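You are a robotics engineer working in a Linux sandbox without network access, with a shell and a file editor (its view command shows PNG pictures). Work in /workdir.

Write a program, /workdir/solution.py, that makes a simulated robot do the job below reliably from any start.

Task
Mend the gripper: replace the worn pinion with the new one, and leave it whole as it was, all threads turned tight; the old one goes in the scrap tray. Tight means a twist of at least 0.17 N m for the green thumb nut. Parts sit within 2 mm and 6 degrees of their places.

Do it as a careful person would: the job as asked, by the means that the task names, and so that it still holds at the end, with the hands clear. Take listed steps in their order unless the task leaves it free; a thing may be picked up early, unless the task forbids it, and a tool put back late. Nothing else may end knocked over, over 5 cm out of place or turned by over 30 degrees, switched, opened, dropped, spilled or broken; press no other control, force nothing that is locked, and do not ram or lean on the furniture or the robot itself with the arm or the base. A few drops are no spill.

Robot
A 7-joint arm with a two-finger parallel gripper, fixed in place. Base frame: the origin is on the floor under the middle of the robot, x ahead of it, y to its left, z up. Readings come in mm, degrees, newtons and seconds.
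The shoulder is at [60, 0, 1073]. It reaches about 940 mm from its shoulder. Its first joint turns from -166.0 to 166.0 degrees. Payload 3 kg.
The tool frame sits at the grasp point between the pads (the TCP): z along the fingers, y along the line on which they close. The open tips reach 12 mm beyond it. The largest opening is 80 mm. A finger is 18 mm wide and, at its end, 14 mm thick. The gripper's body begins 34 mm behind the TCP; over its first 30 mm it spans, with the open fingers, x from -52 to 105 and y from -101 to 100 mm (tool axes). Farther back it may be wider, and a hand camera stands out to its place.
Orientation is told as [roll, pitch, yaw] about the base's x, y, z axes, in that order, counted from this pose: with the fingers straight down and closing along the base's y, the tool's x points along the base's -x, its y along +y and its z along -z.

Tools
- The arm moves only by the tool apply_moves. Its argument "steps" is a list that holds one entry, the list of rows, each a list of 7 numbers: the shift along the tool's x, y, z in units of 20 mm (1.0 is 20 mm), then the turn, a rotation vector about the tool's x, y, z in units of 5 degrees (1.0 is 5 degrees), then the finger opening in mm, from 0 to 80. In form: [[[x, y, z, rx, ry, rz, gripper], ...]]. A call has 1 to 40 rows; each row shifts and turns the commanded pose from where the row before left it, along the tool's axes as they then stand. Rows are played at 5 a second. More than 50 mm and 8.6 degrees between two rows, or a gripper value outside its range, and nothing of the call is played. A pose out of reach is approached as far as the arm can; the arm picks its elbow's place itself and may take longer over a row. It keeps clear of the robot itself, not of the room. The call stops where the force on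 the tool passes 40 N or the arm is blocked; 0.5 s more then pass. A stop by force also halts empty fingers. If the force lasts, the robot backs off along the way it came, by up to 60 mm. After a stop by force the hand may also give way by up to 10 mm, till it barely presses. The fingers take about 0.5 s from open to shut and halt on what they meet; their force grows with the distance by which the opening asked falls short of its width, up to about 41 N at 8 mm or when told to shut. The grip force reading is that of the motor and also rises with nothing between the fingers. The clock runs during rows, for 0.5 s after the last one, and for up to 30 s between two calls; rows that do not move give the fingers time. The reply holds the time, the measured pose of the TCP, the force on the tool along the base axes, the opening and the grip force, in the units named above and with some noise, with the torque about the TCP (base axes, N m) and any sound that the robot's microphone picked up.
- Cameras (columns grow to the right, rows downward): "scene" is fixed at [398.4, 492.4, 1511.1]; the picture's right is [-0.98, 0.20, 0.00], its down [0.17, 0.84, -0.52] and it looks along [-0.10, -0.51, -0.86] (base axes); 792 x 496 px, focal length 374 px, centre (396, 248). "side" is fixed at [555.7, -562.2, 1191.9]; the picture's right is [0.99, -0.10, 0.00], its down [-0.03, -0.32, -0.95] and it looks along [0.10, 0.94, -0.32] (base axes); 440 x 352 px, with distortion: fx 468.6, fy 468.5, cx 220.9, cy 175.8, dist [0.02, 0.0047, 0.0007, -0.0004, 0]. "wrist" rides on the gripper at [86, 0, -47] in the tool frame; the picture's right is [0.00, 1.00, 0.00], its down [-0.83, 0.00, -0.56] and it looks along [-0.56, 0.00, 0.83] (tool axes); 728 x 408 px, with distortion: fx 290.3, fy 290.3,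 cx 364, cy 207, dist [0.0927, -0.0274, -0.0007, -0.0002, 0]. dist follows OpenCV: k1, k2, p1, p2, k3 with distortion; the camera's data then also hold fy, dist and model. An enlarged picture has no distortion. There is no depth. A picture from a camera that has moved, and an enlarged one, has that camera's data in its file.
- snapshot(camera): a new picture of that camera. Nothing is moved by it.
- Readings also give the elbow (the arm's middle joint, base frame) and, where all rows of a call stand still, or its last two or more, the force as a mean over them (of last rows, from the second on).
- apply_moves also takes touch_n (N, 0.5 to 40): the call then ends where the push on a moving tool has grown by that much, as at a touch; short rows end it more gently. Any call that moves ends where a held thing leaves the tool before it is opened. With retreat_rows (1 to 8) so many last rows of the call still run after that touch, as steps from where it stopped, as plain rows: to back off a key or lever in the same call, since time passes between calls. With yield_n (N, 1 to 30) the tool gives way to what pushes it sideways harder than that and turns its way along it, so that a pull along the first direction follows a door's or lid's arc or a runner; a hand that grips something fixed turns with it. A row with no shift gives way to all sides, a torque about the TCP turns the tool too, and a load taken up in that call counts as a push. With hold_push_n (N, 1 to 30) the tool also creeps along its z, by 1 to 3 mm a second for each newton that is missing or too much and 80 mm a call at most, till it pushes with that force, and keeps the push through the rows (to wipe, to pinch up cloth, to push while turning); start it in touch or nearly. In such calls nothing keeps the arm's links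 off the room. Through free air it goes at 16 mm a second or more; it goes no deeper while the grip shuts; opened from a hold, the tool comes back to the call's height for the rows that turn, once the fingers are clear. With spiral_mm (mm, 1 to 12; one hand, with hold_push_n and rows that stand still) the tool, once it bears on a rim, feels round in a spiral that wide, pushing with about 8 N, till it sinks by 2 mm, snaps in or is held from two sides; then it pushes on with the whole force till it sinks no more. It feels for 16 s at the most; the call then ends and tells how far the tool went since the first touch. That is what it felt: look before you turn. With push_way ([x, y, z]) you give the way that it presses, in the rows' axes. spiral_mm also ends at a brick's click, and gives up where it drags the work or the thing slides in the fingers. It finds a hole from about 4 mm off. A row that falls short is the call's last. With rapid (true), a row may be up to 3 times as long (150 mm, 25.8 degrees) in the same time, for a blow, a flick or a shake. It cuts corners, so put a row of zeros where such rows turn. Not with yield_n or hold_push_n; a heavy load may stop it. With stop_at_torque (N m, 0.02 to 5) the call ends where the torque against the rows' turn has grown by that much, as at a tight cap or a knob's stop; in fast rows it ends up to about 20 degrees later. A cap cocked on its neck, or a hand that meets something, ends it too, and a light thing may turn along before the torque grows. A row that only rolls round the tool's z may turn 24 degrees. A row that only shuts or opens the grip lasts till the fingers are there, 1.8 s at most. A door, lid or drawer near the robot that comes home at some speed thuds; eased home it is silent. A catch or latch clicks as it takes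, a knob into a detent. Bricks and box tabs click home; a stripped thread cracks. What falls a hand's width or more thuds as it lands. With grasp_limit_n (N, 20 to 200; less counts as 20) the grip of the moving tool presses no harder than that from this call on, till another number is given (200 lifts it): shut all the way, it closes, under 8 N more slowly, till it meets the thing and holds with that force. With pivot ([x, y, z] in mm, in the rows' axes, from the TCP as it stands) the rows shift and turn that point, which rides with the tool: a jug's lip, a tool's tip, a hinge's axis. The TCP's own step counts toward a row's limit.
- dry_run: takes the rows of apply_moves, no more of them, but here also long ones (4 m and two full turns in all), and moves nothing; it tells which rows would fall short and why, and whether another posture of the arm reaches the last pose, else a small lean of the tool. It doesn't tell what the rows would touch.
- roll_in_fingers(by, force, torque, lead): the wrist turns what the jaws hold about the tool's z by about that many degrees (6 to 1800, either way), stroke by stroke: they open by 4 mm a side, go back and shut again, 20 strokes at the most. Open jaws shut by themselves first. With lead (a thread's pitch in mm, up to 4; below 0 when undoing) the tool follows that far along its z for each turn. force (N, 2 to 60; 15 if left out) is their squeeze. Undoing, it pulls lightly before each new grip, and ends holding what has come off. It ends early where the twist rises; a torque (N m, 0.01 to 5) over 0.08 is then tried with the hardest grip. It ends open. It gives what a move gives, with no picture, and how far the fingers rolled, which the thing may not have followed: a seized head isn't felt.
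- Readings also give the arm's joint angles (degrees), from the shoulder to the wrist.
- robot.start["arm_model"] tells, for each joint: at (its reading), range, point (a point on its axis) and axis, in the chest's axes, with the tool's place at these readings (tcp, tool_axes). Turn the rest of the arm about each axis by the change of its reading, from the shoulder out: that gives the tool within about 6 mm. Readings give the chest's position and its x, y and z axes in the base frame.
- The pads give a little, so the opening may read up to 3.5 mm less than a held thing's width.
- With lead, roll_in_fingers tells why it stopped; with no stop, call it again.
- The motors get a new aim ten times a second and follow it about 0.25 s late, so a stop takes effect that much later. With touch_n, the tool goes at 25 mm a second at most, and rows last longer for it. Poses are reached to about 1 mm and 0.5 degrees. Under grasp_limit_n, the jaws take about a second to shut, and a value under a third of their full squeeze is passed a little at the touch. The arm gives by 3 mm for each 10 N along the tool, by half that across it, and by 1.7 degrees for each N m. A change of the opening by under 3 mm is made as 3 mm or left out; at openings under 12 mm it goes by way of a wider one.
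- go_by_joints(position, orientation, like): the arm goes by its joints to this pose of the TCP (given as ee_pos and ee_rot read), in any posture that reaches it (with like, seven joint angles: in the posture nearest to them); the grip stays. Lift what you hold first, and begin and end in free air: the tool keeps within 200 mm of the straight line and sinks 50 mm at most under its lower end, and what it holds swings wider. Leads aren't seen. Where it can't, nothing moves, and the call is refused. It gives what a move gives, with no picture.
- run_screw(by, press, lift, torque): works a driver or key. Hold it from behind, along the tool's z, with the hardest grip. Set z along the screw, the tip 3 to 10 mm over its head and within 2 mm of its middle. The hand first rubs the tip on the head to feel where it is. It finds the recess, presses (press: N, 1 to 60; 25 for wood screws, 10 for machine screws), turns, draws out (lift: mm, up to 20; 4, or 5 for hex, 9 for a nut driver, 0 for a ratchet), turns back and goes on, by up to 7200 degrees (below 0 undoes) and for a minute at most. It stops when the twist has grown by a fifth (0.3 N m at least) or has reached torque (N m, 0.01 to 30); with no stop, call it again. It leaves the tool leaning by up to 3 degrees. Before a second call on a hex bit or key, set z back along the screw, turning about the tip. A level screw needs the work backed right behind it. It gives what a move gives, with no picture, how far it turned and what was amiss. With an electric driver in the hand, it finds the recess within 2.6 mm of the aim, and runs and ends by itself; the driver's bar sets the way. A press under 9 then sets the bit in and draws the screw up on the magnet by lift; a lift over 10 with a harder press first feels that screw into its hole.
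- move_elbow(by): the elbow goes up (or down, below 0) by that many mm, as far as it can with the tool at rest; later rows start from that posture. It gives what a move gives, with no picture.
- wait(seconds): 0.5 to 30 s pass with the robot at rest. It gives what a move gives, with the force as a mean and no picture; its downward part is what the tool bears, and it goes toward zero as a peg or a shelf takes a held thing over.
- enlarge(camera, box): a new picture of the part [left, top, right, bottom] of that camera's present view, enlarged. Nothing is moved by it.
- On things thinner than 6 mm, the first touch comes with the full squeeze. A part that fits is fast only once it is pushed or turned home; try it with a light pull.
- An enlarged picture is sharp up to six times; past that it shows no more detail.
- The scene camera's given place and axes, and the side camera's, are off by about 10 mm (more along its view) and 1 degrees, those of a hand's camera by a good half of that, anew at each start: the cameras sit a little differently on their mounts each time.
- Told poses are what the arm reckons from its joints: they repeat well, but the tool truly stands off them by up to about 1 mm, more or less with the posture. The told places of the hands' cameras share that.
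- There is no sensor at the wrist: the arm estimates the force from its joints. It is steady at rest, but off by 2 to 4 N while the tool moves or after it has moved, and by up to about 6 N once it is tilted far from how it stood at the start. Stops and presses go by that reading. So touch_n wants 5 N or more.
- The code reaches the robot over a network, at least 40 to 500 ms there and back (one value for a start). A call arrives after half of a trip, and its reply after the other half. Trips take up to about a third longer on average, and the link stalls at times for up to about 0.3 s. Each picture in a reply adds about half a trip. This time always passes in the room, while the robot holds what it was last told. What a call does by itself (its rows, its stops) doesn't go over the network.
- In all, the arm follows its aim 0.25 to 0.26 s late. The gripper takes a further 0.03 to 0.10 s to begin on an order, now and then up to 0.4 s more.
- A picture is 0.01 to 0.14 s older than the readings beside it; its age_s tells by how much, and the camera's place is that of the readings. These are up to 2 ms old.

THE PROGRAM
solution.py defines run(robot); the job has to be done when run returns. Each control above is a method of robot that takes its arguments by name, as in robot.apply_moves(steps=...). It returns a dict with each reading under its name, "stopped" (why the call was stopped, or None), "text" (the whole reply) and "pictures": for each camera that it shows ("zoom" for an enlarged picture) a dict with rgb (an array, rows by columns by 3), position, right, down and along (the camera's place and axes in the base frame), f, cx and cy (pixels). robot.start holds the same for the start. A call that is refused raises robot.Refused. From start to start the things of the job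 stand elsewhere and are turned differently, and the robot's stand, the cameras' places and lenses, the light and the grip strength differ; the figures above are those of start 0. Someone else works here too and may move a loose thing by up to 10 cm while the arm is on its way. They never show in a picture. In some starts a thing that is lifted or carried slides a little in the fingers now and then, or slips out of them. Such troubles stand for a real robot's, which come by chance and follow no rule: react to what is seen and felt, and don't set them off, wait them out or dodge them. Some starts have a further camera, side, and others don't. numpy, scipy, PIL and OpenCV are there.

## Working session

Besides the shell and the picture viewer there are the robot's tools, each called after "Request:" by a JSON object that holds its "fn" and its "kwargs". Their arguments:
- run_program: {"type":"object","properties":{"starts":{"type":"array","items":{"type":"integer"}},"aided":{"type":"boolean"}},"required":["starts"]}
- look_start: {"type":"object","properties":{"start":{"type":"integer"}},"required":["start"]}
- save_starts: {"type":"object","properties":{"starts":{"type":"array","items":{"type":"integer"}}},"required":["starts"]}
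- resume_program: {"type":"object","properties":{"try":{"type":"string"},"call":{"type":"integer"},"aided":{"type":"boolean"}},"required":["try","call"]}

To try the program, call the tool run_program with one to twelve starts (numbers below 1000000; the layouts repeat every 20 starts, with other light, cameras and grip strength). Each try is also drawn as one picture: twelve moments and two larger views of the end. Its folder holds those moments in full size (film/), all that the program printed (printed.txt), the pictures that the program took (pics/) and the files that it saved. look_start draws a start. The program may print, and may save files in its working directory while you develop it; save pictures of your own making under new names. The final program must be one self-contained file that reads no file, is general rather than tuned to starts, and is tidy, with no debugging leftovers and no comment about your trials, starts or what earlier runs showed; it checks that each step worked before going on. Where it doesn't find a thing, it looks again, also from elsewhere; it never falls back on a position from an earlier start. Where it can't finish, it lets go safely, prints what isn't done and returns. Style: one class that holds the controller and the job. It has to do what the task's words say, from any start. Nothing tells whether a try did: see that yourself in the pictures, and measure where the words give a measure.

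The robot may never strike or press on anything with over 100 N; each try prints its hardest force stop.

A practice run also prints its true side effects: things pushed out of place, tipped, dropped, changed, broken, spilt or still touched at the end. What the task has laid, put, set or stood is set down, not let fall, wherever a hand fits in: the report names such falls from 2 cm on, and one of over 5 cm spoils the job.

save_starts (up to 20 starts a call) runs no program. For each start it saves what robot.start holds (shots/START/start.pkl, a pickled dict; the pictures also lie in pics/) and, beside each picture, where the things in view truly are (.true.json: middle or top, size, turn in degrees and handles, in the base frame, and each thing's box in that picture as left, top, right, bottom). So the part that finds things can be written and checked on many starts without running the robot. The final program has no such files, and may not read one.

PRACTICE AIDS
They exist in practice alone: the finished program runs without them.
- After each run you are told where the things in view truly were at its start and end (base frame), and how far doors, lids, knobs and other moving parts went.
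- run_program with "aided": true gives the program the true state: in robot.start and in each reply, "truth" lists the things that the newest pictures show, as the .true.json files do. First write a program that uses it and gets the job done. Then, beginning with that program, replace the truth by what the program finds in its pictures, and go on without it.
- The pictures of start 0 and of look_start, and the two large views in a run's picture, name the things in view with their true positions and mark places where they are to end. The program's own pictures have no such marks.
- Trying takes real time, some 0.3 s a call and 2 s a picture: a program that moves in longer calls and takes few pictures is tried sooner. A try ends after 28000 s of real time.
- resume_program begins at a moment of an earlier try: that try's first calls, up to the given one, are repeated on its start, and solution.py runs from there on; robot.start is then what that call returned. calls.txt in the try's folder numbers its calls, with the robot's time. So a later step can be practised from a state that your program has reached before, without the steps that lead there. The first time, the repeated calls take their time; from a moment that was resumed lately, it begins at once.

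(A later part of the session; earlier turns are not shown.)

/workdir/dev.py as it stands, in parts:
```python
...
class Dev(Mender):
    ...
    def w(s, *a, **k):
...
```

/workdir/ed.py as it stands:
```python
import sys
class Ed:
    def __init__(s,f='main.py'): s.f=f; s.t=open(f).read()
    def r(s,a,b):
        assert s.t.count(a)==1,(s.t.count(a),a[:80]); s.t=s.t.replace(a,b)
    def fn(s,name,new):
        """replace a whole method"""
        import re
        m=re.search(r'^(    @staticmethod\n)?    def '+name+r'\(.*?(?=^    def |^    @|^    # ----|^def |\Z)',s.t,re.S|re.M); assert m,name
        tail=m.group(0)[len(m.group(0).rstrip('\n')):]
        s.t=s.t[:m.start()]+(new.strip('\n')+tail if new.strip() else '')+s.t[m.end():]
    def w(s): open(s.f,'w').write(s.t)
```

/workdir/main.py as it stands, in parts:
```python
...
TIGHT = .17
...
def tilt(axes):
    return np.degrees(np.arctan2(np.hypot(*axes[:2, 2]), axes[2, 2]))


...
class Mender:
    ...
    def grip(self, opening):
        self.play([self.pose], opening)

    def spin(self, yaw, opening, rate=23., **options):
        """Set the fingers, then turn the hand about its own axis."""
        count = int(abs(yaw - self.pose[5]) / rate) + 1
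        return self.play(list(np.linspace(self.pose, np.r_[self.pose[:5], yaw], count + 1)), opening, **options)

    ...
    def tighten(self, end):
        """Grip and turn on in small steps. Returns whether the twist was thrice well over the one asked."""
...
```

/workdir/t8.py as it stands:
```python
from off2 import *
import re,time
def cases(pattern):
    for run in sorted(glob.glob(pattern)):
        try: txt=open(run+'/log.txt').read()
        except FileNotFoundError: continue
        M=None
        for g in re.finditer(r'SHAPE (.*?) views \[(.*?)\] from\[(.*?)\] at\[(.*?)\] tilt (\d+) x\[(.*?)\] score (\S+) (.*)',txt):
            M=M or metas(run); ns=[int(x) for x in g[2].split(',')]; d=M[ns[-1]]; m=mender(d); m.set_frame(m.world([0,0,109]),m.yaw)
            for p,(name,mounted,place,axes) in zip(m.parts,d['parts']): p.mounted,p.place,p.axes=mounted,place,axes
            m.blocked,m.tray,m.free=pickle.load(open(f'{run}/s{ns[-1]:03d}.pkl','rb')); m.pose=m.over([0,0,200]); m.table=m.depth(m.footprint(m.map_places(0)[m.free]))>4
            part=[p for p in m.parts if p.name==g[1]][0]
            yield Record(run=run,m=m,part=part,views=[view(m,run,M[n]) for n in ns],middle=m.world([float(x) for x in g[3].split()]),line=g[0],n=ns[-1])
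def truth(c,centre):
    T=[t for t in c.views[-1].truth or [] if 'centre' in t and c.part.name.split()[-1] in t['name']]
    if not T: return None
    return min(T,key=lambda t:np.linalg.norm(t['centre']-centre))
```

```bash
cd /workdir && cat dev.py | head -60; for d in runs/023_* runs/021_* runs/020_*; do [ -f $d/log.txt ] && echo $d $(grep -o " g[0-9.]*" $d/log.txt | tr -d ' g' | sort -n | tail -20 | head -1); done; head -5 runs/023_start53/log.txt
```

```text
# ======== development wrapper (not part of the final program)
import pickle, re, time, traceback
def L(*a):
    with open('log.txt', 'a') as f: print(*a, file=f)
def F(x, n=1): return ' '.join(f'{v:.{n}f}' for v in np.ravel(x))
import sys
def who(k=2, n=2):
    f, o = sys._getframe(k), []
    while f and len(o) < n:
        if f.f_code.co_name not in ('play', 'move', '<genexpr>', 'w', 'call', 'look'): o.append(f.f_code.co_name)
        f = f.f_back
    return '<'.join(o)
class Spy:
    def __init__(s, robot): s.r = robot; s.start = robot.start; s.m = None; s.n = 0; s.truth = robot.start.get('truth'); s.t = 0; s.Refused = robot.Refused
    def __getattr__(s, name):
        def call(**kw):
            r = getattr(s.r, name)(**kw); s.n += 1
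            if r.get('truth'): s.truth = r['truth']
            if 'ee_pos' in r and name not in ('snapshot', 'enlarge'):
                s.t = r['t']; m = s.m
                p = m.local(np.array(r['ee_pos'])) if m.origin is not None else r['ee_pos']
                extra = ' '.join(l for l in r['text'].split('\n') if not re.match(r'(t|ee_|contact_f|mean f|moment|grip_w|finger_f|joint|elbow|chest)\S*[: ]', l))
                extra = extra.replace("the force on the tool changed by as much as was asked; the commanded pose now lies on the row's line, as far along as the tool got", 'TOUCH')
                L(f"#{s.n} {r['t']:.0f}s {who()} [{F(p)}] [{F(r['ee_rot'])}] F[{F(r.get('mean force', r['contact_force']))}] Mz{r['moment'][2]} w{r['grip_width']} g{r['finger_force']:.0f} J[{F(r['joint angles'], 0)}] {extra}")
            return r
        return call
class Dev(Mender):
    def __init__(s, robot):
        spy = Spy(robot); spy.m = s; s.metas = []; s.hook = None; s.recent = []
        super().__init__(spy)
    def look(s, target=None, radius=None):
        v = super().look(target, radius); v.n = s.robot.n; v.tag = who(2, 2); v.truth = s.robot.truth
        cv2.imwrite(f'v{v.n:03d}.jpg', v.rgb[..., ::-1], [cv2.IMWRITE_JPEG_QUALITY, 97])
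        meta = {k: x for k, x in vars(v).items() if k not in ('rgb', 'blank')}; s.recent.append(v); s.recent = s.recent[-6:]
        meta.update(held=s.held and s.held.name, parts=[(p.name, p.mounted, p.place, p.axes) for p in s.parts])
        meta.update(origin=None if s.origin is None else s.origin.copy(), yaw=s.yaw, mount=s.mount.copy(), table=s.table_colour, target=target)
        with open('views.pkl', 'ab') as f: pickle.dump(meta, f)
        L(f'#{v.n} look {v.tag}')
        return v
    def match(s, view, model, place, axes, freedoms, band=1.):
        r = super().match(view, model, place, axes, freedoms, band); w = who(2, 1)
        if w not in ('calibrate', 'likeness', '<listcomp>'):
            part = [p for p in s.parts if p is model]; t = ''
            if part and view.truth:
                c = r[0] - r[1][:, 2] * part[0].height / 2
                T = min((t for t in view.truth if 'centre' in t), key=lambda t: np.linalg.norm(t['centre'] - c))
                t = f"col {max(s.shows(view, p, r[0], r[1]) for p in part):.2f} err[{F((c - T['centre']) @ s.axes)}] tilt{T['tilt']}" + (f" yawerr {wrap(heading(r[1][:, 0]) - T['yaw'] - 90, part[0].period):.1f}" if part[0].period else '')
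            L(f"   match {w} v{view.n} at[{F(s.local(r[0]), 2)}] d[{F((r[0] - place) @ s.axes, 2)}] yaw {wrap(heading(r[1][:, 0]) - s.yaw):.1f} score {r[2]:.2f} {t}")
            im = view.rgb[..., ::-1].copy()
            for q in s.project(view, s.edges(view, model, r[0], r[1])[:, :3] @ r[1].T + r[0]): cv2.circle(im, np.int32(q * 4).tolist(), 6, (255, 0, 255), -1, cv2.LINE_AA, 2)
            cv2.imwrite(f'm{view.n:03d}_{w}.jpg', im)
        return r
    def adjust(s, sightings, known):
        r = super().adjust(sightings, known); L(f'   adjust n{len(sightings)} med {r:.2f} mount {F(s.mount, 2)} origin {F(s.origin)} yaw {s.yaw:.2f} score {min(getattr(x, "score", 0) for x in sightings):.2f}'); return r
    def evidence(s, view, part, target):
        r = super().evidence(view, part, target); r.view = view; return r
    def shows(s, view, part, place, axes):
        r = super().shows(view, part, place, axes)
runs/023_start13 39
runs/023_start19 40
runs/023_start34 42
runs/023_start35 38
runs/023_start45 41
runs/023_start53 42
runs/023_start54 34
runs/023_start55 40
runs/023_start60 36
runs/023_start62 44
runs/023_start63 40
runs/023_start64 37
runs/021_start36 35
runs/021_start37 39
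runs/021_start50 35
runs/021_start51 35
runs/021_start52 45
runs/021_start53 42
runs/021_start54 34
runs/021_start55 40
runs/021_start58 45
runs/021_start59 34
runs/021_start60 36
runs/021_start61 46
#1 1s find_unit<mend [509.2 -9.1 1132.7] [0.0 0.0 0.0] F[-0.8 0.9 0.0] Mz0.01 w80.1 g0 J[0 -19 -1 130 -0 69 -1] 
#2 3s find_unit<mend [489.5 -8.4 1133.5] [0.0 -7.8 -1.0] F[0.6 0.6 1.4] Mz0.13 w80.1 g0 J[-0 -28 -1 139 -0 60 0] 
#3 look find_unit<mend
#4 5s find_unit<mend [466.6 139.5 1132.6] [-0.1 -8.1 18.9] F[0.4 0.7 0.3] Mz-0.01 w80.1 g0 J[11 -28 7 139 4 60 -3] 
#5 look find_unit<mend
```

```bash
cd /workdir && grep -n "tighten" runs/023_start54/log.txt | cut -c1-150 | head -40; grep -B3 -m1 "tighten" runs/023_start54/log.txt | cut -c1-170; cat > solution.py <<'E'
import numpy as np
def run(robot):
    def rows(deg, n, opening, **k):
        return robot.apply_moves(steps=[[[0, 0, 0, 0, 0, deg / 5, opening]] * n], **k)
    def back(r, yaw0):
        d = (yaw0 - r['ee_rot'][2] + 20) % 360 - 20
        rows(0, 1, 33)
        return rows(-d / 12, 12, 33)
    yaw0 = robot.start['ee_rot'][2]
    for opening, Ts in ((33, (.2, .25, .3)), (0, (.3, .35, .4, .45))):
        for T in Ts:
            out = []
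            r = rows(0, 1, opening)
            for k in range(6):
                a = r
                r = rows(4, 10, opening, stop_at_torque=T)
                d = (a['ee_rot'][2] - r['ee_rot'][2] + 180) % 360 - 180
                out.append(f"{'STOP' if r['stopped'] else 'ran'} {d:.0f} {a['moment'][2]:.2f}>{r['moment'][2]:.2f}")
            back(r, yaw0)
            print(opening, T, out)
E
```

```text
405:== tighten 
406:#306 617s grip<tighten [-47.8 0.3 110.4] [-0.2 -0.2 -144.5] F[0.7 0.6 -0.3] Mz-0.11 w22.7 g34 J[-9 45 44 106 -42 47 -159] 
407:#307 618s tighten<screw_on [-47.7 0.1 110.4] [-0.1 -0.1 -149.2] F[1.6 -0.5 0.2] Mz0.36 w22.7 g34 J[-8 44 43 106 -41 47 -154] 
408:#308 619s tighten<screw_on [-47.7 0.1 110.4] [-0.1 -0.1 -154.1] F[0.4 0.2 -0.1] Mz0.23 w22.7 g35 J[-8 44 42 106 -40 46 -150] 
409:#309 620s tighten<screw_on [-47.7 0.1 110.4] [0.0 -0.1 -159.2] F[-0.4 -0.3 0.6] Mz0.32 w23.0 g34 J[-7 44 42 106 -39 46 -145] 
410:#310 620s tighten<screw_on [-47.8 0.0 110.4] [0.0 -0.1 -164.3] F[-0.6 0.1 1.6] Mz0.14 w23.0 g34 J[-6 43 41 106 -38 46 -140] 
411:#311 621s tighten<screw_on [-47.7 -0.1 110.4] [0.0 -0.1 -169.3] F[0.5 0.1 0.0] Mz0.22 w22.7 g34 J[-5 43 40 106 -38 45 -136] 
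412:#312 622s tighten<screw_on [-47.7 -0.3 110.4] [0.0 -0.1 -174.5] F[0.2 -0.7 0.2] Mz0.1 w22.7 g34 J[-5 42 39 106 -37 45 -131] 
413:#313 623s tighten<screw_on [-47.8 -0.3 110.4] [0.0 0.0 -179.1] F[0.4 -1.0 0.2] Mz0.37 w22.7 g34 J[-4 42 38 106 -36 44 -127] 
414:   tighten -> True
483:== tighten 
484:#369 750s grip<tighten [48.3 0.3 110.8] [0.0 0.2 -142.8] F[-1.2 -0.4 0.4] Mz0.13 w22.7 g34 J[5 57 39 80 -39 57 -165] 
485:#370 751s tighten<screw_on [47.7 0.4 110.8] [0.0 0.3 -147.4] F[1.1 1.0 -0.1] Mz0.17 w22.7 g34 J[5 56 38 80 -38 56 -160] 
486:#371 752s tighten<screw_on [48.0 0.3 110.8] [0.0 0.2 -152.4] F[1.5 0.1 2.0] Mz0.36 w22.7 g34 J[6 56 38 80 -37 56 -156] 
487:#372 753s tighten<screw_on [47.9 0.3 110.7] [0.0 0.2 -157.5] F[0.6 1.9 0.3] Mz0.44 w23.0 g34 J[6 56 37 80 -37 56 -151] 
488:#373 754s tighten<screw_on [47.9 0.3 110.7] [0.0 0.2 -162.6] F[1.2 -0.2 1.0] Mz0.34 w23.0 g34 J[7 55 36 80 -36 56 -146] 
489:   tighten -> True
#303 611s grip<screw_on [-48.5 -0.6 110.4] [0.0 0.0 -62.7] F[-0.5 0.3 -0.8] Mz0.12 w32.6 g0 J[37 34 -6 109 5 38 91] 
#304 612s screw_on<fit [-47.9 0.4 110.4] [0.0 0.0 -62.7] F[0.4 0.2 -0.9] Mz0.08 w32.6 g0 J[37 34 -6 108 5 38 91] 
#305 616s spin<screw_on [-47.5 1.1 110.6] [-0.1 -0.1 -144.0] F[0.3 0.1 0.9] Mz0.11 w32.6 g0 J[-9 45 44 106 -42 47 -159] 
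== tighten 
```

Request:
{"fn": "resume_program", "kwargs": {"try": "runs/023_start54", "call": 305}}

```text
start 54: the program ran to its end; ended at 751 s after 63 calls; force stops 0; side effects: none; picture: runs/026_start54/film.png
truly, at the start (base frame, mm): gripper jaw middle [646.0, 362.0, 811.0], turned -45.0 degrees; gripper jaw middle [620.0, 366.0, 811.0], turned 135.0 degrees; pinion middle [512.0, 305.0, 731.0], turned 157.0 degrees; gripper bridge middle [633.0, 364.0, 810.0], turned -45.0 degrees; green thumb nut middle [599.0, 330.0, 822.0], turned -45.0 degrees; green thumb nut middle [667.0, 398.0, 822.0], turned -45.0 degrees; worn pinion middle [633.0, 364.0, 789.0], turned -45.0 degrees; scrap top [803.0, 223.0, 724.0], turned -45.0 degrees
truly, at the end (base frame, mm): gripper jaw middle [646.0, 362.0, 811.0], turned -45.0 degrees; gripper jaw middle [620.0, 366.0, 811.0], turned 135.0 degrees; pinion middle [633.0, 364.0, 789.0], turned -122.0 degrees; gripper bridge middle [633.0, 364.0, 810.0], turned -45.0 degrees; green thumb nut middle [599.0, 330.0, 822.0], turned -17.0 degrees; green thumb nut middle [543.0, 494.0, 726.0], turned -34.0 degrees; worn pinion middle [807.0, 221.0, 735.0], turned -48.0 degrees; scrap top [803.0, 223.0, 724.0], turned -45.0 degrees; scrap tray middle [803.0, 223.0, 734.0], turned -45.0 degrees; gripper leaflet middle [830.0, 489.0, 853.0], turned -33.0 degrees
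33 0.2 ['ran 40 -0.01>0.01', 'ran 40 0.01>0.05', 'ran 40 0.05>0.06', 'ran 40 0.06>0.09', 'ran 40 0.09>0.03', 'ran 40 0.03>0.05']
33 0.25 ['ran 40 -0.02>0.08', 'ran 40 0.08>0.05', 'ran 40 0.05>0.10', 'ran 40 0.10>0.04', 'ran 40 0.04>0.15', 'ran 40 0.15>0.05']
33 0.3 ['ran 40 -0.11>-0.05', 'ran 40 -0.05>0.07', 'ran 40 0.07>0.02', 'ran 40 0.02>0.04', 'ran 40 0.04>-0.01', 'ran 40 -0.01>0.07']
0 0.3 ['STOP 6 0.10>-0.06', 'STOP 0 -0.06>0.15', 'STOP 1 0.15>0.06', 'STOP 1 0.06>0.07', 'STOP 1 0.07>0.02', 'STOP 25 0.02>-0.05']
0 0.35 ['STOP 4 -0.04>-0.09', 'STOP 3 -0.09>-0.05', 'STOP 1 -0.05>0.23', 'ran 40 0.23>0.37', 'ran 40 0.37>0.04', 'STOP 8 0.04>0.01']
0 0.4 ['STOP 7 0.00>-0.07', 'STOP 2 -0.07>0.12', 'STOP 1 0.12>0.08', 'STOP 30 0.08>0.03', 'STOP 4 0.03>0.06', 'STOP 24 0.06>-0.12']
0 0.45 ['STOP 10 -0.05>0.05', 'ran 40 0.05>0.23', 'ran 40 0.23>0.02', 'STOP 11 0.02>-0.02', 'STOP 2 -0.02>0.19', 'ran 40 0.19>0.27']
```

```bash
cd /workdir && cat > e_t.py <<'E'
from ed import Ed
e=Ed()
e.r("TIGHT = .17\n", "TIGHT, TWIST_ERROR = .17, .23   # N m: the twist asked for, and how far the reading may be off while turning\n")
e.r("self.tighten(end)", "self.tighten(nut, end)")
e.fn('tighten', '''    def tighten(self, nut, end):
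        """Turn on, with a new grip each time. Returns whether the twist was twice surely over the one asked for.

        A stop by torque eases the nut a little, so a plain turn in which the pads slip comes last.
        """
        count = 0
        while count < 2 and self.pose[5] - 60 > end:
            self.grip(nut.width + 10)
            self.grip(0)
            self.spin(self.pose[5] - 40, 0, 4, stop_at_torque=TIGHT + TWIST_ERROR)
            count += 'torque' in (self.reply['stopped'] or '')
        self.spin(self.pose[5] - 20, 0, 4)
        return count == 2
''')
e.w()
E
python e_t.py; sed -n 60,140p dev.py; cat t18.py; grep -h "likeness\|fit_shape" runs/023_*/log.txt | head -60
```

```text
        r = super().shows(view, part, place, axes)
        if who(2, 1) == 'scrap': L(f'   shows in tray {r:.2f}')
        return r
    def fit_shape(s, sights, part, middle, seed):
        s.t0 = time.process_time(); s.middle = middle; return super().fit_shape(sights, part, middle, seed)
    def likeness(s, views, part, place, axes):
        t0, middle = s.t0, s.middle; sights = [Record(view=v) for v in views]; score = r = super().likeness(views, part, place, axes); c = place - axes[:, 2] * part.height / 2; t = ''
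        T = [t for t in s.robot.truth or [] if 'centre' in t and part.name.split()[-1] in t['name']]
        if T: T = min(T, key=lambda t: np.linalg.norm(t['centre'] - c)); t = f"true {T['name']} err[{F((c - T['centre']) @ s.axes)}] tilt{T['tilt']}"
        L(f"   SHAPE {part.name} views {[x.view.n for x in sights]} from[{F(s.local(middle))}] at[{F(s.local(c))}] tilt {tilt(axes):.0f} x[{F(axes[:, 0] @ s.axes, 2)}] score {score:.2f} {t} cpu {time.process_time() - t0:.0f}")
        ims = []
        for x in sights:
            im = x.view.rgb[..., ::-1].copy()
            for q in s.project(x.view, s.edges(x.view, part, place, axes)[len(part.face):, :3] @ axes.T + place): cv2.circle(im, np.int32(q * 4).tolist(), 5, (255, 0, 255), -1, cv2.LINE_AA, 2)
            ims.append(im[:, 110:618])
        cv2.imwrite(f's{s.robot.n:03d}.jpg', np.hstack(ims)); pickle.dump((s.blocked, s.tray, s.free), open(f's{s.robot.n:03d}.pkl', 'wb'))
        return r
    def best_grasp(s, part):
        t0 = time.process_time(); g = super().best_grasp(part)
        L(f"   GRASP {part.name} [{F(s.local(g.pose[:3]))}] [{F(g.pose[3:])}] grip {g.grip[0]},{g.grip[2]} open {g.opening} straight {g.straight} cost {g.cost:.0f} cpu {time.process_time() - t0:.1f}"); return g
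    def put_down(s, pose, early):
        L(f"   PUT {s.held.name} [{F(s.local(pose[:3]))}] [{F(pose[3:])}] tilt {tilt(s.carried(pose)[1]):.0f}"); return super().put_down(pose, early)
    def chart(s):
        super().chart(); r = s.relief(); im = np.zeros((CELLS, CELLS, 3), np.uint8); im[s.free] = (60, 120, 60); im[r > 0] = (r[r > 0] * .7 + 55).clip(0, 255)[:, None]; im[s.tray, 2] = 200
        cv2.imwrite(f'map{s.robot.n:03d}.png', im[::-1, ::-1])
    def tell(s):
        if s.robot.truth and s.origin is not None:
            L('   TRUTH', '; '.join(f"{t['name'].split()[-1]} {F(s.local(np.array(t['centre'])))} y{wrap(t['yaw'] - s.yaw + 90):.0f} t{t['tilt']}" for t in s.robot.truth if 'centre' in t and 'USB' not in t['name'] and 'leaf' not in t['name']))
def stage(name, tell=False):
    def w(s, *a, **k):
        arg = ' '.join(x.name for x in a if hasattr(x, 'name')); L(f'== {name} {arg}')
        try: r = getattr(Mender, name)(s, *a, **k)
        except RuntimeError as x:
            if name in ('remove', 'fit'): L('TROUBLE', name, arg, x)
            raise
        if r is not None: L(f'   {name} ->', re.sub(r'\s+', ' ', str(np.round(r, 2) if isinstance(r, np.ndarray) else [F(s.local(x), 0) for x in r] if isinstance(r, list) else getattr(r, 'over', r)))[:200])
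        if tell: s.tell()
        return r
    w.__name__ = name
    if hasattr(Mender, name): setattr(Dev, name, w)
for n in 'calibrate remove fit screw_on pick lay_aside scrap thread_on tighten candidates locate survey restore_jaws free_hand'.split(): stage(n)
for n in 'jaw_places look_at_seat'.split(): stage(n, True)
def run(robot):
    m = Dev(robot)
    if 'prepare' in globals(): prepare(m)
    t0 = time.process_time()
    try: m.mend(); print('END', end=' ')
    except Exception as e:
        L(traceback.format_exc()); print('FAIL', repr(e)[:150], end=' ')
    print(f'calls {m.robot.n} t {m.robot.t:.0f} cpu {time.process_time() - t0:.0f}')
from t8 import *
k=int(sys.argv[1]); seen=set(); i=0
for c in cases('runs/019_*'):
    if c.part.name!='bridge' or (c.run,c.n) in seen: continue
    seen.add((c.run,c.n)); T=truth(c,c.middle)
    if T is None or np.linalg.norm(T['centre']-c.middle)>60 or c.n>560: continue
    i+=1
    if i%2!=k: continue
    m=c.m; sights=[m.evidence(v,c.part,c.middle) for v in c.views]; out=[]
    for seed in range(2):
        t=time.time(); place,axes=m.right_way_up(c.views[0],c.part,*m.fit_shape(sights,c.part,c.middle,seed)); s=m.likeness(c.views,c.part,place,axes)
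        err=(place-axes[:,2]*c.part.height/2-T['centre'])@m.axes
        out.append(f"tilt {tilt(axes):.0f} err {err.round(1)} score {s:.2f} {time.time()-t:.0f}s")
        if s>.35: break
    print(c.run[5:],c.n,'true tilt',T['tilt'],' | '.join(out),flush=True)
```

```bash
cd /workdir && cat t8.py; grep -H "SHAPE" runs/02[0-3]_*/log.txt | sed -E 's/runs\///; s/\/log.txt: +SHAPE//; s/views \[[^]]*\] from\[[^]]*\] //; s/x\[[^]]*\] //' | awk '{print}' | grep -v "new pinion.*tilt [0-9] .*tilt0" | cut -c1-170 | head -120; ls runs | tail -50 | tr '\n' ' '
```

```text
from off2 import *
import re,time
def cases(pattern):
    for run in sorted(glob.glob(pattern)):
        try: txt=open(run+'/log.txt').read()
        except FileNotFoundError: continue
        M=None
        for g in re.finditer(r'SHAPE (.*?) views \[(.*?)\] from\[(.*?)\] at\[(.*?)\] tilt (\d+) x\[(.*?)\] score (\S+) (.*)',txt):
            M=M or metas(run); ns=[int(x) for x in g[2].split(',')]; d=M[ns[-1]]; m=mender(d); m.set_frame(m.world([0,0,109]),m.yaw)
            for p,(name,mounted,place,axes) in zip(m.parts,d['parts']): p.mounted,p.place,p.axes=mounted,place,axes
            m.blocked,m.tray,m.free=pickle.load(open(f'{run}/s{ns[-1]:03d}.pkl','rb')); m.pose=m.over([0,0,200]); m.table=m.depth(m.footprint(m.map_places(0)[m.free]))>4
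            part=[p for p in m.parts if p.name==g[1]][0]
            yield Record(run=run,m=m,part=part,views=[view(m,run,M[n]) for n in ns],middle=m.world([float(x) for x in g[3].split()]),line=g[0],n=ns[-1])
def truth(c,centre):
    T=[t for t in c.views[-1].truth or [] if 'centre' in t and c.part.name.split()[-1] in t['name']]
    if not T: return None
    return min(T,key=lambda t:np.linalg.norm(t['centre']-centre))
021_start50 collar at[92.3 -132.7 5.0] tilt 1 score 0.42 true brass collar err[-0.1 -0.7 0.9] tilt0 cpu 2
021_start52 near nut at[36.6 -158.9 7.0] tilt 1 score 0.45 true green thumb nut err[0.9 -0.5 0.8] tilt0 cpu 4
021_start54 new pinion at[123.3 19.4 15.0] tilt 159 score 0.09 true pinion err[251.0 -24.7 4.4] tilt0 cpu 10
021_start54 new pinion at[119.9 33.9 15.4] tilt 157 score 0.09 true pinion err[247.6 -10.2 4.8] tilt0 cpu 10
021_start54 new pinion at[123.5 22.0 13.8] tilt 165 score 0.09 true pinion err[251.2 -22.1 3.2] tilt0 cpu 8
021_start54 new pinion at[120.6 34.2 14.3] tilt 166 score 0.10 true pinion err[248.3 -9.9 3.7] tilt0 cpu 11
021_start54 new pinion at[124.1 19.6 13.8] tilt 166 score 0.09 true pinion err[251.9 -24.5 3.2] tilt0 cpu 10
021_start54 new pinion at[-7.0 -371.8 13.9] tilt 168 score 0.08 true worn pinion err[-25.6 -154.9 -0.7] tilt0 cpu 8
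021_start54 new pinion at[-6.7 -371.8 13.7] tilt 167 score 0.08 true worn pinion err[-25.3 -154.9 -0.9] tilt0 cpu 10
021_start54 new pinion at[-6.7 -372.0 13.3] tilt 169 score 0.08 true worn pinion err[-25.3 -155.1 -1.3] tilt0 cpu 8
021_start54 new pinion at[-7.3 -371.2 14.6] tilt 167 score 0.08 true worn pinion err[-25.9 -154.3 0.0] tilt0 cpu 10
021_start54 new pinion at[-7.5 -371.7 14.6] tilt 166 score 0.08 true worn pinion err[-26.1 -154.9 -0.0] tilt0 cpu 9
021_start54 new pinion at[183.1 -258.6 14.8] tilt 144 score 0.07 true worn pinion err[164.5 -41.8 0.2] tilt0 cpu 9
021_start54 new pinion at[183.1 -256.4 14.1] tilt 159 score 0.07 true worn pinion err[164.5 -39.5 -0.5] tilt0 cpu 10
021_start54 new pinion at[182.9 -256.5 14.0] tilt 163 score 0.07 true worn pinion err[164.3 -39.7 -0.6] tilt0 cpu 8
021_start54 new pinion at[183.6 -256.2 14.3] tilt 162 score 0.07 true worn pinion err[165.0 -39.4 -0.3] tilt0 cpu 9
021_start54 new pinion at[182.7 -255.5 14.7] tilt 165 score 0.07 true worn pinion err[164.1 -38.6 0.1] tilt0 cpu 7
021_start54 new pinion at[124.5 17.3 14.2] tilt 163 score 0.11 true pinion err[252.2 -26.8 3.6] tilt0 cpu 13
021_start54 new pinion at[123.6 19.1 14.6] tilt 159 score 0.10 true pinion err[251.3 -25.0 4.0] tilt0 cpu 13
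021_start54 new pinion at[121.6 16.0 20.2] tilt 62 score 0.10 true pinion err[249.3 -28.1 9.6] tilt0 cpu 10
021_start54 new pinion at[122.0 14.4 20.1] tilt 65 score 0.11 true pinion err[249.7 -29.7 9.5] tilt0 cpu 13
021_start54 new pinion at[121.8 14.6 19.9] tilt 66 score 0.11 true pinion err[249.6 -29.6 9.3] tilt0 cpu 11
021_start54 new pinion at[120.2 20.9 19.9] tilt 68 score 0.09 true pinion err[247.9 -23.2 9.3] tilt0 cpu 27
021_start54 new pinion at[123.9 16.8 14.2] tilt 163 score 0.10 true pinion err[251.6 -27.3 3.6] tilt0 cpu 13
021_start54 new pinion at[121.9 13.7 19.9] tilt 64 score 0.11 true pinion err[249.6 -30.4 9.3] tilt0 cpu 13
021_start54 new pinion at[120.4 21.2 19.8] tilt 70 score 0.09 true pinion err[248.1 -22.9 9.2] tilt0 cpu 12
021_start54 new pinion at[121.6 14.2 20.4] tilt 66 score 0.11 true pinion err[249.3 -29.9 9.8] tilt0 cpu 9
021_start54 new pinion at[-6.9 -372.0 13.7] tilt 166 score 0.09 true worn pinion err[-25.5 -155.2 -0.9] tilt0 cpu 16
021_start54 new pinion at[-7.7 -372.0 14.9] tilt 164 score 0.08 true worn pinion err[-26.4 -155.1 0.3] tilt0 cpu 11
021_start54 new pinion at[-7.4 -372.1 14.1] tilt 164 score 0.08 true worn pinion err[-26.0 -155.3 -0.5] tilt0 cpu 18
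021_start54 new pinion at[-7.0 -372.1 13.4] tilt 166 score 0.09 true worn pinion err[-25.6 -155.2 -1.2] tilt0 cpu 17
021_start54 new pinion at[-9.9 -370.1 18.8] tilt 76 score 0.08 true worn pinion err[-28.5 -153.3 4.2] tilt0 cpu 20
021_start54 new pinion at[99.3 123.2 19.1] tilt 74 score 0.08 true pinion err[227.0 79.1 8.5] tilt0 cpu 25
021_start54 new pinion at[98.9 123.2 19.2] tilt 74 score 0.08 true pinion err[226.7 79.1 8.6] tilt0 cpu 26
021_start54 new pinion at[101.7 124.0 13.6] tilt 169 score 0.08 true pinion err[229.4 79.9 3.0] tilt0 cpu 14
021_start54 new pinion at[101.0 123.6 14.5] tilt 162 score 0.09 true pinion err[228.7 79.5 3.9] tilt0 cpu 18
021_start54 new pinion at[101.1 124.4 14.0] tilt 161 score 0.08 true pinion err[228.8 80.3 3.4] tilt0 cpu 15
021_start54 new pinion at[183.2 -261.5 15.3] tilt 135 score 0.08 true worn pinion err[164.6 -44.7 0.7] tilt0 cpu 8
021_start54 new pinion at[181.7 -253.8 15.6] tilt 162 score 0.07 true worn pinion err[163.1 -37.0 1.0] tilt0 cpu 11
021_start54 new pinion at[180.2 -256.0 17.3] tilt 87 score 0.06 true worn pinion err[161.5 -39.2 2.7] tilt0 cpu 14
021_start54 new pinion at[180.8 -255.4 17.2] tilt 95 score 0.06 true worn pinion err[162.2 -38.6 2.6] tilt0 cpu 15
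021_start54 new pinion at[183.3 -256.4 14.2] tilt 160 score 0.07 true worn pinion err[164.7 -39.6 -0.4] tilt0 cpu 6
021_start54 new pinion at[120.0 20.1 19.7] tilt 72 score 0.10 true pinion err[247.7 -24.0 9.1] tilt0 cpu 13
021_start54 new pinion at[124.3 15.6 14.9] tilt 152 score 0.12 true pinion err[252.0 -28.5 4.3] tilt0 cpu 14
021_start54 new pinion at[122.0 15.2 19.4] tilt 73 score 0.09 true pinion err[249.8 -28.9 8.8] tilt0 cpu 21
021_start54 new pinion at[121.0 16.7 20.4] tilt 73 score 0.09 true pinion err[248.7 -27.4 9.8] tilt0 cpu 10
021_start54 new pinion at[121.0 17.1 19.3] tilt 71 score 0.09 true pinion err[248.7 -27.0 8.7] tilt0 cpu 11
021_start54 new pinion at[121.0 20.1 19.9] tilt 66 score 0.09 true pinion err[248.7 -24.0 9.3] tilt0 cpu 19
021_start54 new pinion at[124.8 13.9 14.6] tilt 162 score 0.13 true worn pinion err[106.2 230.8 0.0] tilt0 cpu 14
021_start54 new pinion at[120.2 21.3 19.7] tilt 68 score 0.10 true pinion err[247.9 -22.8 9.1] tilt0 cpu 14
021_start54 new pinion at[119.8 21.5 20.4] tilt 63 score 0.09 true pinion err[247.5 -22.6 9.8] tilt0 cpu 12
021_start54 new pinion at[120.1 20.1 20.4] tilt 65 score 0.09 true pinion err[247.8 -24.0 9.8] tilt0 cpu 9
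021_start54 new pinion at[-6.7 -372.1 13.4] tilt 166 score 0.08 true worn pinion err[-25.3 -155.3 -1.2] tilt0 cpu 10
021_start54 new pinion at[-6.8 -371.7 14.1] tilt 163 score 0.08 true worn pinion err[-25.4 -154.9 -0.5] tilt0 cpu 11
021_start54 new pinion at[-6.7 -371.2 14.1] tilt 160 score 0.08 true worn pinion err[-25.3 -154.3 -0.5] tilt0 cpu 8
021_start54 new pinion at[-6.5 -371.5 13.7] tilt 167 score 0.08 true worn pinion err[-25.1 -154.6 -0.9] tilt0 cpu 12
021_start54 new pinion at[-7.1 -371.5 14.4] tilt 164 score 0.08 true worn pinion err[-25.7 -154.7 -0.2] tilt0 cpu 13
021_start54 new pinion at[124.4 13.2 14.8] tilt 156 score 0.13 true worn pinion err[105.8 230.0 0.2] tilt0 cpu 9
021_start54 new pinion at[123.2 16.5 15.5] tilt 156 score 0.11 true pinion err[250.9 -27.6 4.9] tilt0 cpu 7
021_start54 new pinion at[122.5 12.5 19.9] tilt 69 score 0.12 true worn pinion err[103.9 229.3 5.3] tilt0 cpu 8
021_start54 new pinion at[125.1 14.5 13.2] tilt 155 score 0.11 true pinion err[252.8 -29.6 2.6] tilt0 cpu 8
021_start54 new pinion at[122.3 12.7 19.4] tilt 72 score 0.12 true worn pinion err[103.6 229.6 4.8] tilt0 cpu 8
021_start54 new pinion at[126.2 11.3 13.4] tilt 171 score 0.12 true worn pinion err[107.6 228.1 -1.2] tilt0 cpu 5
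021_start54 new pinion at[125.0 13.4 14.4] tilt 157 score 0.13 true worn pinion err[106.4 230.2 -0.2] tilt0 cpu 9
021_start54 new pinion at[124.6 13.8 14.9] tilt 162 score 0.13 true worn pinion err[105.9 230.6 0.3] tilt0 cpu 7
021_start54 new pinion at[121.8 15.3 20.1] tilt 66 score 0.10 true pinion err[249.5 -28.8 9.5] tilt0 cpu 10
021_start54 new pinion at[124.4 13.9 14.5] tilt 155 score 0.12 true worn pinion err[105.8 230.7 -0.1] tilt0 cpu 7
021_start54 new pinion at[102.1 126.7 13.4] tilt 142 score 0.08 true pinion err[229.8 82.5 2.8] tilt0 cpu 11
021_start54 new pinion at[-7.2 -371.3 14.2] tilt 167 score 0.08 true worn pinion err[-25.8 -154.5 -0.4] tilt0 cpu 8
021_start54 new pinion at[-7.0 -371.5 14.0] tilt 165 score 0.08 true worn pinion err[-25.6 -154.7 -0.6] tilt0 cpu 12
021_start54 new pinion at[-6.7 -370.8 14.1] tilt 165 score 0.08 true worn pinion err[-25.3 -154.0 -0.5] tilt0 cpu 8
021_start54 new pinion at[-6.9 -371.4 13.7] tilt 168 score 0.08 true worn pinion err[-25.5 -154.6 -0.9] tilt0 cpu 12
021_start54 new pinion at[-6.3 -371.4 13.1] tilt 167 score 0.08 true worn pinion err[-24.9 -154.6 -1.5] tilt0 cpu 13
021_start54 new pinion at[177.0 -259.4 20.2] tilt 75 score 0.08 true worn pinion err[158.3 -42.6 5.6] tilt0 cpu 11
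021_start54 new pinion at[180.7 -256.1 20.3] tilt 76 score 0.08 true worn pinion err[162.1 -39.3 5.7] tilt0 cpu 23
021_start54 new pinion at[181.7 -256.3 15.5] tilt 157 score 0.07 true worn pinion err[163.1 -39.5 0.9] tilt0 cpu 7
021_start54 new pinion at[176.5 -260.0 20.9] tilt 133 score 0.08 true worn pinion err[157.9 -43.2 6.3] tilt0 cpu 11
021_start54 new pinion at[182.3 -262.1 15.9] tilt 138 score 0.08 true worn pinion err[163.7 -45.3 1.3] tilt0 cpu 10
021_start54 new pinion at[125.3 12.9 13.7] tilt 167 score 0.12 true worn pinion err[106.7 229.8 -0.9] tilt0 cpu 11
021_start54 new pinion at[121.9 14.3 19.7] tilt 65 score 0.12 true pinion err[249.6 -29.8 9.1] tilt0 cpu 18
021_start54 new pinion at[124.5 14.3 14.7] tilt 152 score 0.14 true pinion err[252.2 -29.9 4.1] tilt0 cpu 11
021_start54 new pinion at[121.6 13.1 19.6] tilt 69 score 0.11 true pinion err[249.3 -31.0 9.0] tilt0 cpu 17
021_start54 new pinion at[123.2 17.0 15.6] tilt 154 score 0.10 true pinion err[250.9 -27.1 5.0] tilt0 cpu 18
021_start55 new pinion at[161.9 0.2 97.3] tilt 58 score 0.09 true worn pinion err[53.7 37.2 82.6] tilt0 cpu 72
021_start55 new pinion at[163.4 -0.0 97.3] tilt 111 score 0.10 true worn pinion err[55.2 36.9 82.6] tilt0 cpu 56
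021_start55 new pinion at[160.7 -3.8 97.4] tilt 60 score 0.09 true worn pinion err[52.5 33.2 82.7] tilt0 cpu 43
021_start55 new pinion at[162.9 -0.2 97.4] tilt 112 score 0.09 true worn pinion err[54.7 36.8 82.7] tilt0 cpu 46
021_start55 new pinion at[161.0 -3.5 97.3] tilt 60 score 0.09 true worn pinion err[52.8 33.5 82.6] tilt0 cpu 58
021_start55 new pinion at[178.9 -102.3 21.4] tilt 58 score 0.07 true worn pinion err[70.7 -65.3 6.7] tilt0 cpu 13
021_start55 new pinion at[179.7 -102.9 19.5] tilt 74 score 0.07 true worn pinion err[71.6 -66.0 4.8] tilt0 cpu 36
021_start55 new pinion at[178.1 -101.2 23.4] tilt 61 score 0.07 true worn pinion err[69.9 -64.2 8.7] tilt0 cpu 9
021_start55 new pinion at[178.2 -101.7 22.7] tilt 60 score 0.07 true worn pinion err[70.0 -64.7 8.0] tilt0 cpu 24
021_start55 new pinion at[178.7 -101.8 23.3] tilt 64 score 0.08 true worn pinion err[70.5 -64.8 8.6] tilt0 cpu 16
021_start55 new pinion at[-7.0 -373.1 13.1] tilt 162 score 0.06 true worn pinion err[-115.2 -336.2 -1.6] tilt0 cpu 14
021_start55 new pinion at[-7.1 -374.3 13.1] tilt 170 score 0.07 true worn pinion err[-115.3 -337.4 -1.6] tilt0 cpu 11
021_start55 new pinion at[-11.1 -371.7 17.3] tilt 86 score 0.06 true worn pinion err[-119.3 -334.7 2.6] tilt0 cpu 20
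021_start55 new pinion at[-10.6 -371.9 17.6] tilt 83 score 0.05 true worn pinion err[-118.7 -334.9 2.9] tilt0 cpu 19
021_start55 new pinion at[-7.6 -372.2 14.2] tilt 166 score 0.06 true worn pinion err[-115.7 -335.2 -0.5] tilt0 cpu 8
021_start55 new pinion at[162.8 0.6 97.3] tilt 111 score 0.09 true worn pinion err[54.7 37.5 82.6] tilt0 cpu 79
021_start55 new pinion at[162.7 0.1 97.3] tilt 112 score 0.08 true worn pinion err[54.6 37.1 82.6] tilt0 cpu 85
021_start55 new pinion at[162.8 0.6 97.3] tilt 111 score 0.09 true worn pinion err[54.7 37.5 82.6] tilt0 cpu 57
021_start55 new pinion at[163.2 -0.0 97.3] tilt 111 score 0.09 true worn pinion err[55.0 36.9 82.6] tilt0 cpu 66
021_start55 new pinion at[160.5 -3.9 97.3] tilt 62 score 0.08 true worn pinion err[52.4 33.1 82.6] tilt0 cpu 60
021_start55 new pinion at[160.0 -4.2 100.2] tilt 55 score 0.09 true worn pinion err[51.8 32.8 85.5] tilt0 cpu 58
021_start55 new pinion at[159.9 -4.4 100.2] tilt 54 score 0.09 true worn pinion err[51.7 32.5 85.5] tilt0 cpu 61
021_start55 new pinion at[159.8 -4.7 100.2] tilt 55 score 0.09 true worn pinion err[51.7 32.3 85.5] tilt0 cpu 49
021_start55 new pinion at[160.8 -3.7 100.3] tilt 29 score 0.08 true worn pinion err[52.6 33.2 85.6] tilt0 cpu 63
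021_start55 new pinion at[160.0 -4.3 100.2] tilt 55 score 0.09 true worn pinion err[51.8 32.6 85.5] tilt0 cpu 48
021_start55 new pinion at[178.6 -101.9 23.9] tilt 63 score 0.08 true worn pinion err[70.5 -64.9 9.2] tilt0 cpu 14
021_start55 new pinion at[178.4 -102.3 23.5] tilt 60 score 0.07 true worn pinion err[70.2 -65.3 8.8] tilt0 cpu 10
021_start55 new pinion at[178.3 -101.8 23.0] tilt 63 score 0.09 true worn pinion err[70.2 -64.8 8.3] tilt0 cpu 8
021_start55 new pinion at[181.4 -104.8 27.4] tilt 162 score 0.09 true worn pinion err[73.2 -67.9 12.7] tilt0 cpu 6
021_start55 new pinion at[177.8 -102.1 23.3] tilt 63 score 0.08 true worn pinion err[69.7 -65.1 8.6] tilt0 cpu 8
021_start55 new pinion at[-8.1 -373.4 13.6] tilt 170 score 0.06 true worn pinion err[-116.3 -336.5 -1.1] tilt0 cpu 7
021_start55 new pinion at[-8.1 -372.7 13.7] tilt 161 score 0.08 true worn pinion err[-116.2 -335.7 -1.0] tilt0 cpu 7
021_start55 new pinion at[-6.4 -377.2 17.5] tilt 93 score 0.06 true worn pinion err[-114.5 -340.3 2.8] tilt0 cpu 8
021_start55 new pinion at[-7.7 -372.5 14.1] tilt 164 score 0.08 true worn pinion err[-115.9 -335.5 -0.6] tilt0 cpu 8
021_start55 new pinion at[-7.7 -372.3 13.7] tilt 165 score 0.08 true worn pinion err[-115.9 -335.3 -1.0] tilt0 cpu 20
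021_start55 new pinion at[161.0 -1.1 100.3] tilt 113 score 0.08 true worn pinion err[52.9 35.8 85.6] tilt0 cpu 54
021_start55 new pinion at[159.9 -4.4 100.3] tilt 55 score 0.09 true worn pinion err[51.8 32.6 85.6] tilt0 cpu 45
018_start31 018_start32 018_start33 018_start36 018_start37 018_start39 019_start1 019_start10 019_start11 019_start14 019_start24 019_start3 019_start36 019_start37 019_start4 019_start5 019_start7 019_start9 020_start11 021_start36 021_start37 021_start50 021_start51 021_start52 021_start53 021_start54 021_start55 021_start58 021_start59 021_start60 021_start61 022_start51 022_start55 022_start57 022_start61 023_start13 023_start19 023_start34 023_start35 023_start45 023_start53 023_start54 023_start55 023_start60 023_start62 023_start63 023_start64 024_start53 025_start53 026_start54 
```

```bash
cd /workdir && cat > t20.py <<'E'
import re,glob,collections,numpy as np,sys
R=collections.defaultdict(list)
for pat in sys.argv[1:]:
  for f in glob.glob(pat+'/log.txt'):
    for g in re.finditer(r'SHAPE (.*?) views .*? tilt (\d+) x\[.*?\] score (\S+) true .*? err\[(.*?)\] tilt(\S+)',open(f).read()):
        e=np.linalg.norm([float(x) for x in g[4].split()]); t,T=float(g[2]),float(g[5]); k=g[1].split()[-1]
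        d=abs(t-T) if k!='collar' else min(abs(t-T),abs(180-t-T))
        cls='right' if d<15 and e<(9 if k=='bridge' else 4.5) else 'near' if e<40 else 'else'
        R[k,cls].append(float(g[3]))
for k in sorted(R):
    v=np.sort(R[k]); print(k,len(v),np.percentile(v,[0,10,50,90,100]).round(2), v[-6:] if k[1]!='right' else v[:6])
E
python t20.py 'runs/01[789]_*' 'runs/02[0-3]_*'
```

```text
('bridge', 'else') 288 [-0.1   0.    0.    0.3   0.38] [0.34 0.34 0.34 0.35 0.37 0.38]
('bridge', 'near') 56 [0.   0.   0.15 0.28 0.35] [0.28 0.28 0.33 0.33 0.34 0.35]
('bridge', 'right') 38 [0.   0.   0.05 0.42 0.58] [0. 0. 0. 0. 0. 0.]
('collar', 'near') 1 [0.15 0.15 0.15 0.15 0.15] [0.15]
('collar', 'right') 5 [0.18 0.18 0.42 0.45 0.46] [0.18 0.18 0.42 0.43 0.46]
('nut', 'near') 5 [0.28 0.37 0.57 0.62 0.62] [0.28 0.5  0.57 0.61 0.62]
('nut', 'right') 26 [0.26 0.26 0.34 0.63 0.65] [0.26 0.26 0.26 0.27 0.27 0.28]
('pinion', 'else') 250 [0.05 0.07 0.09 0.14 0.15] [0.15 0.15 0.15 0.15 0.15 0.15]
('pinion', 'near') 6 [0. 0. 0. 0. 0.] [0. 0. 0. 0. 0. 0.]
('pinion', 'right') 6 [0.29 0.3  0.37 0.46 0.48] [0.29 0.31 0.36 0.38 0.45 0.48]
```

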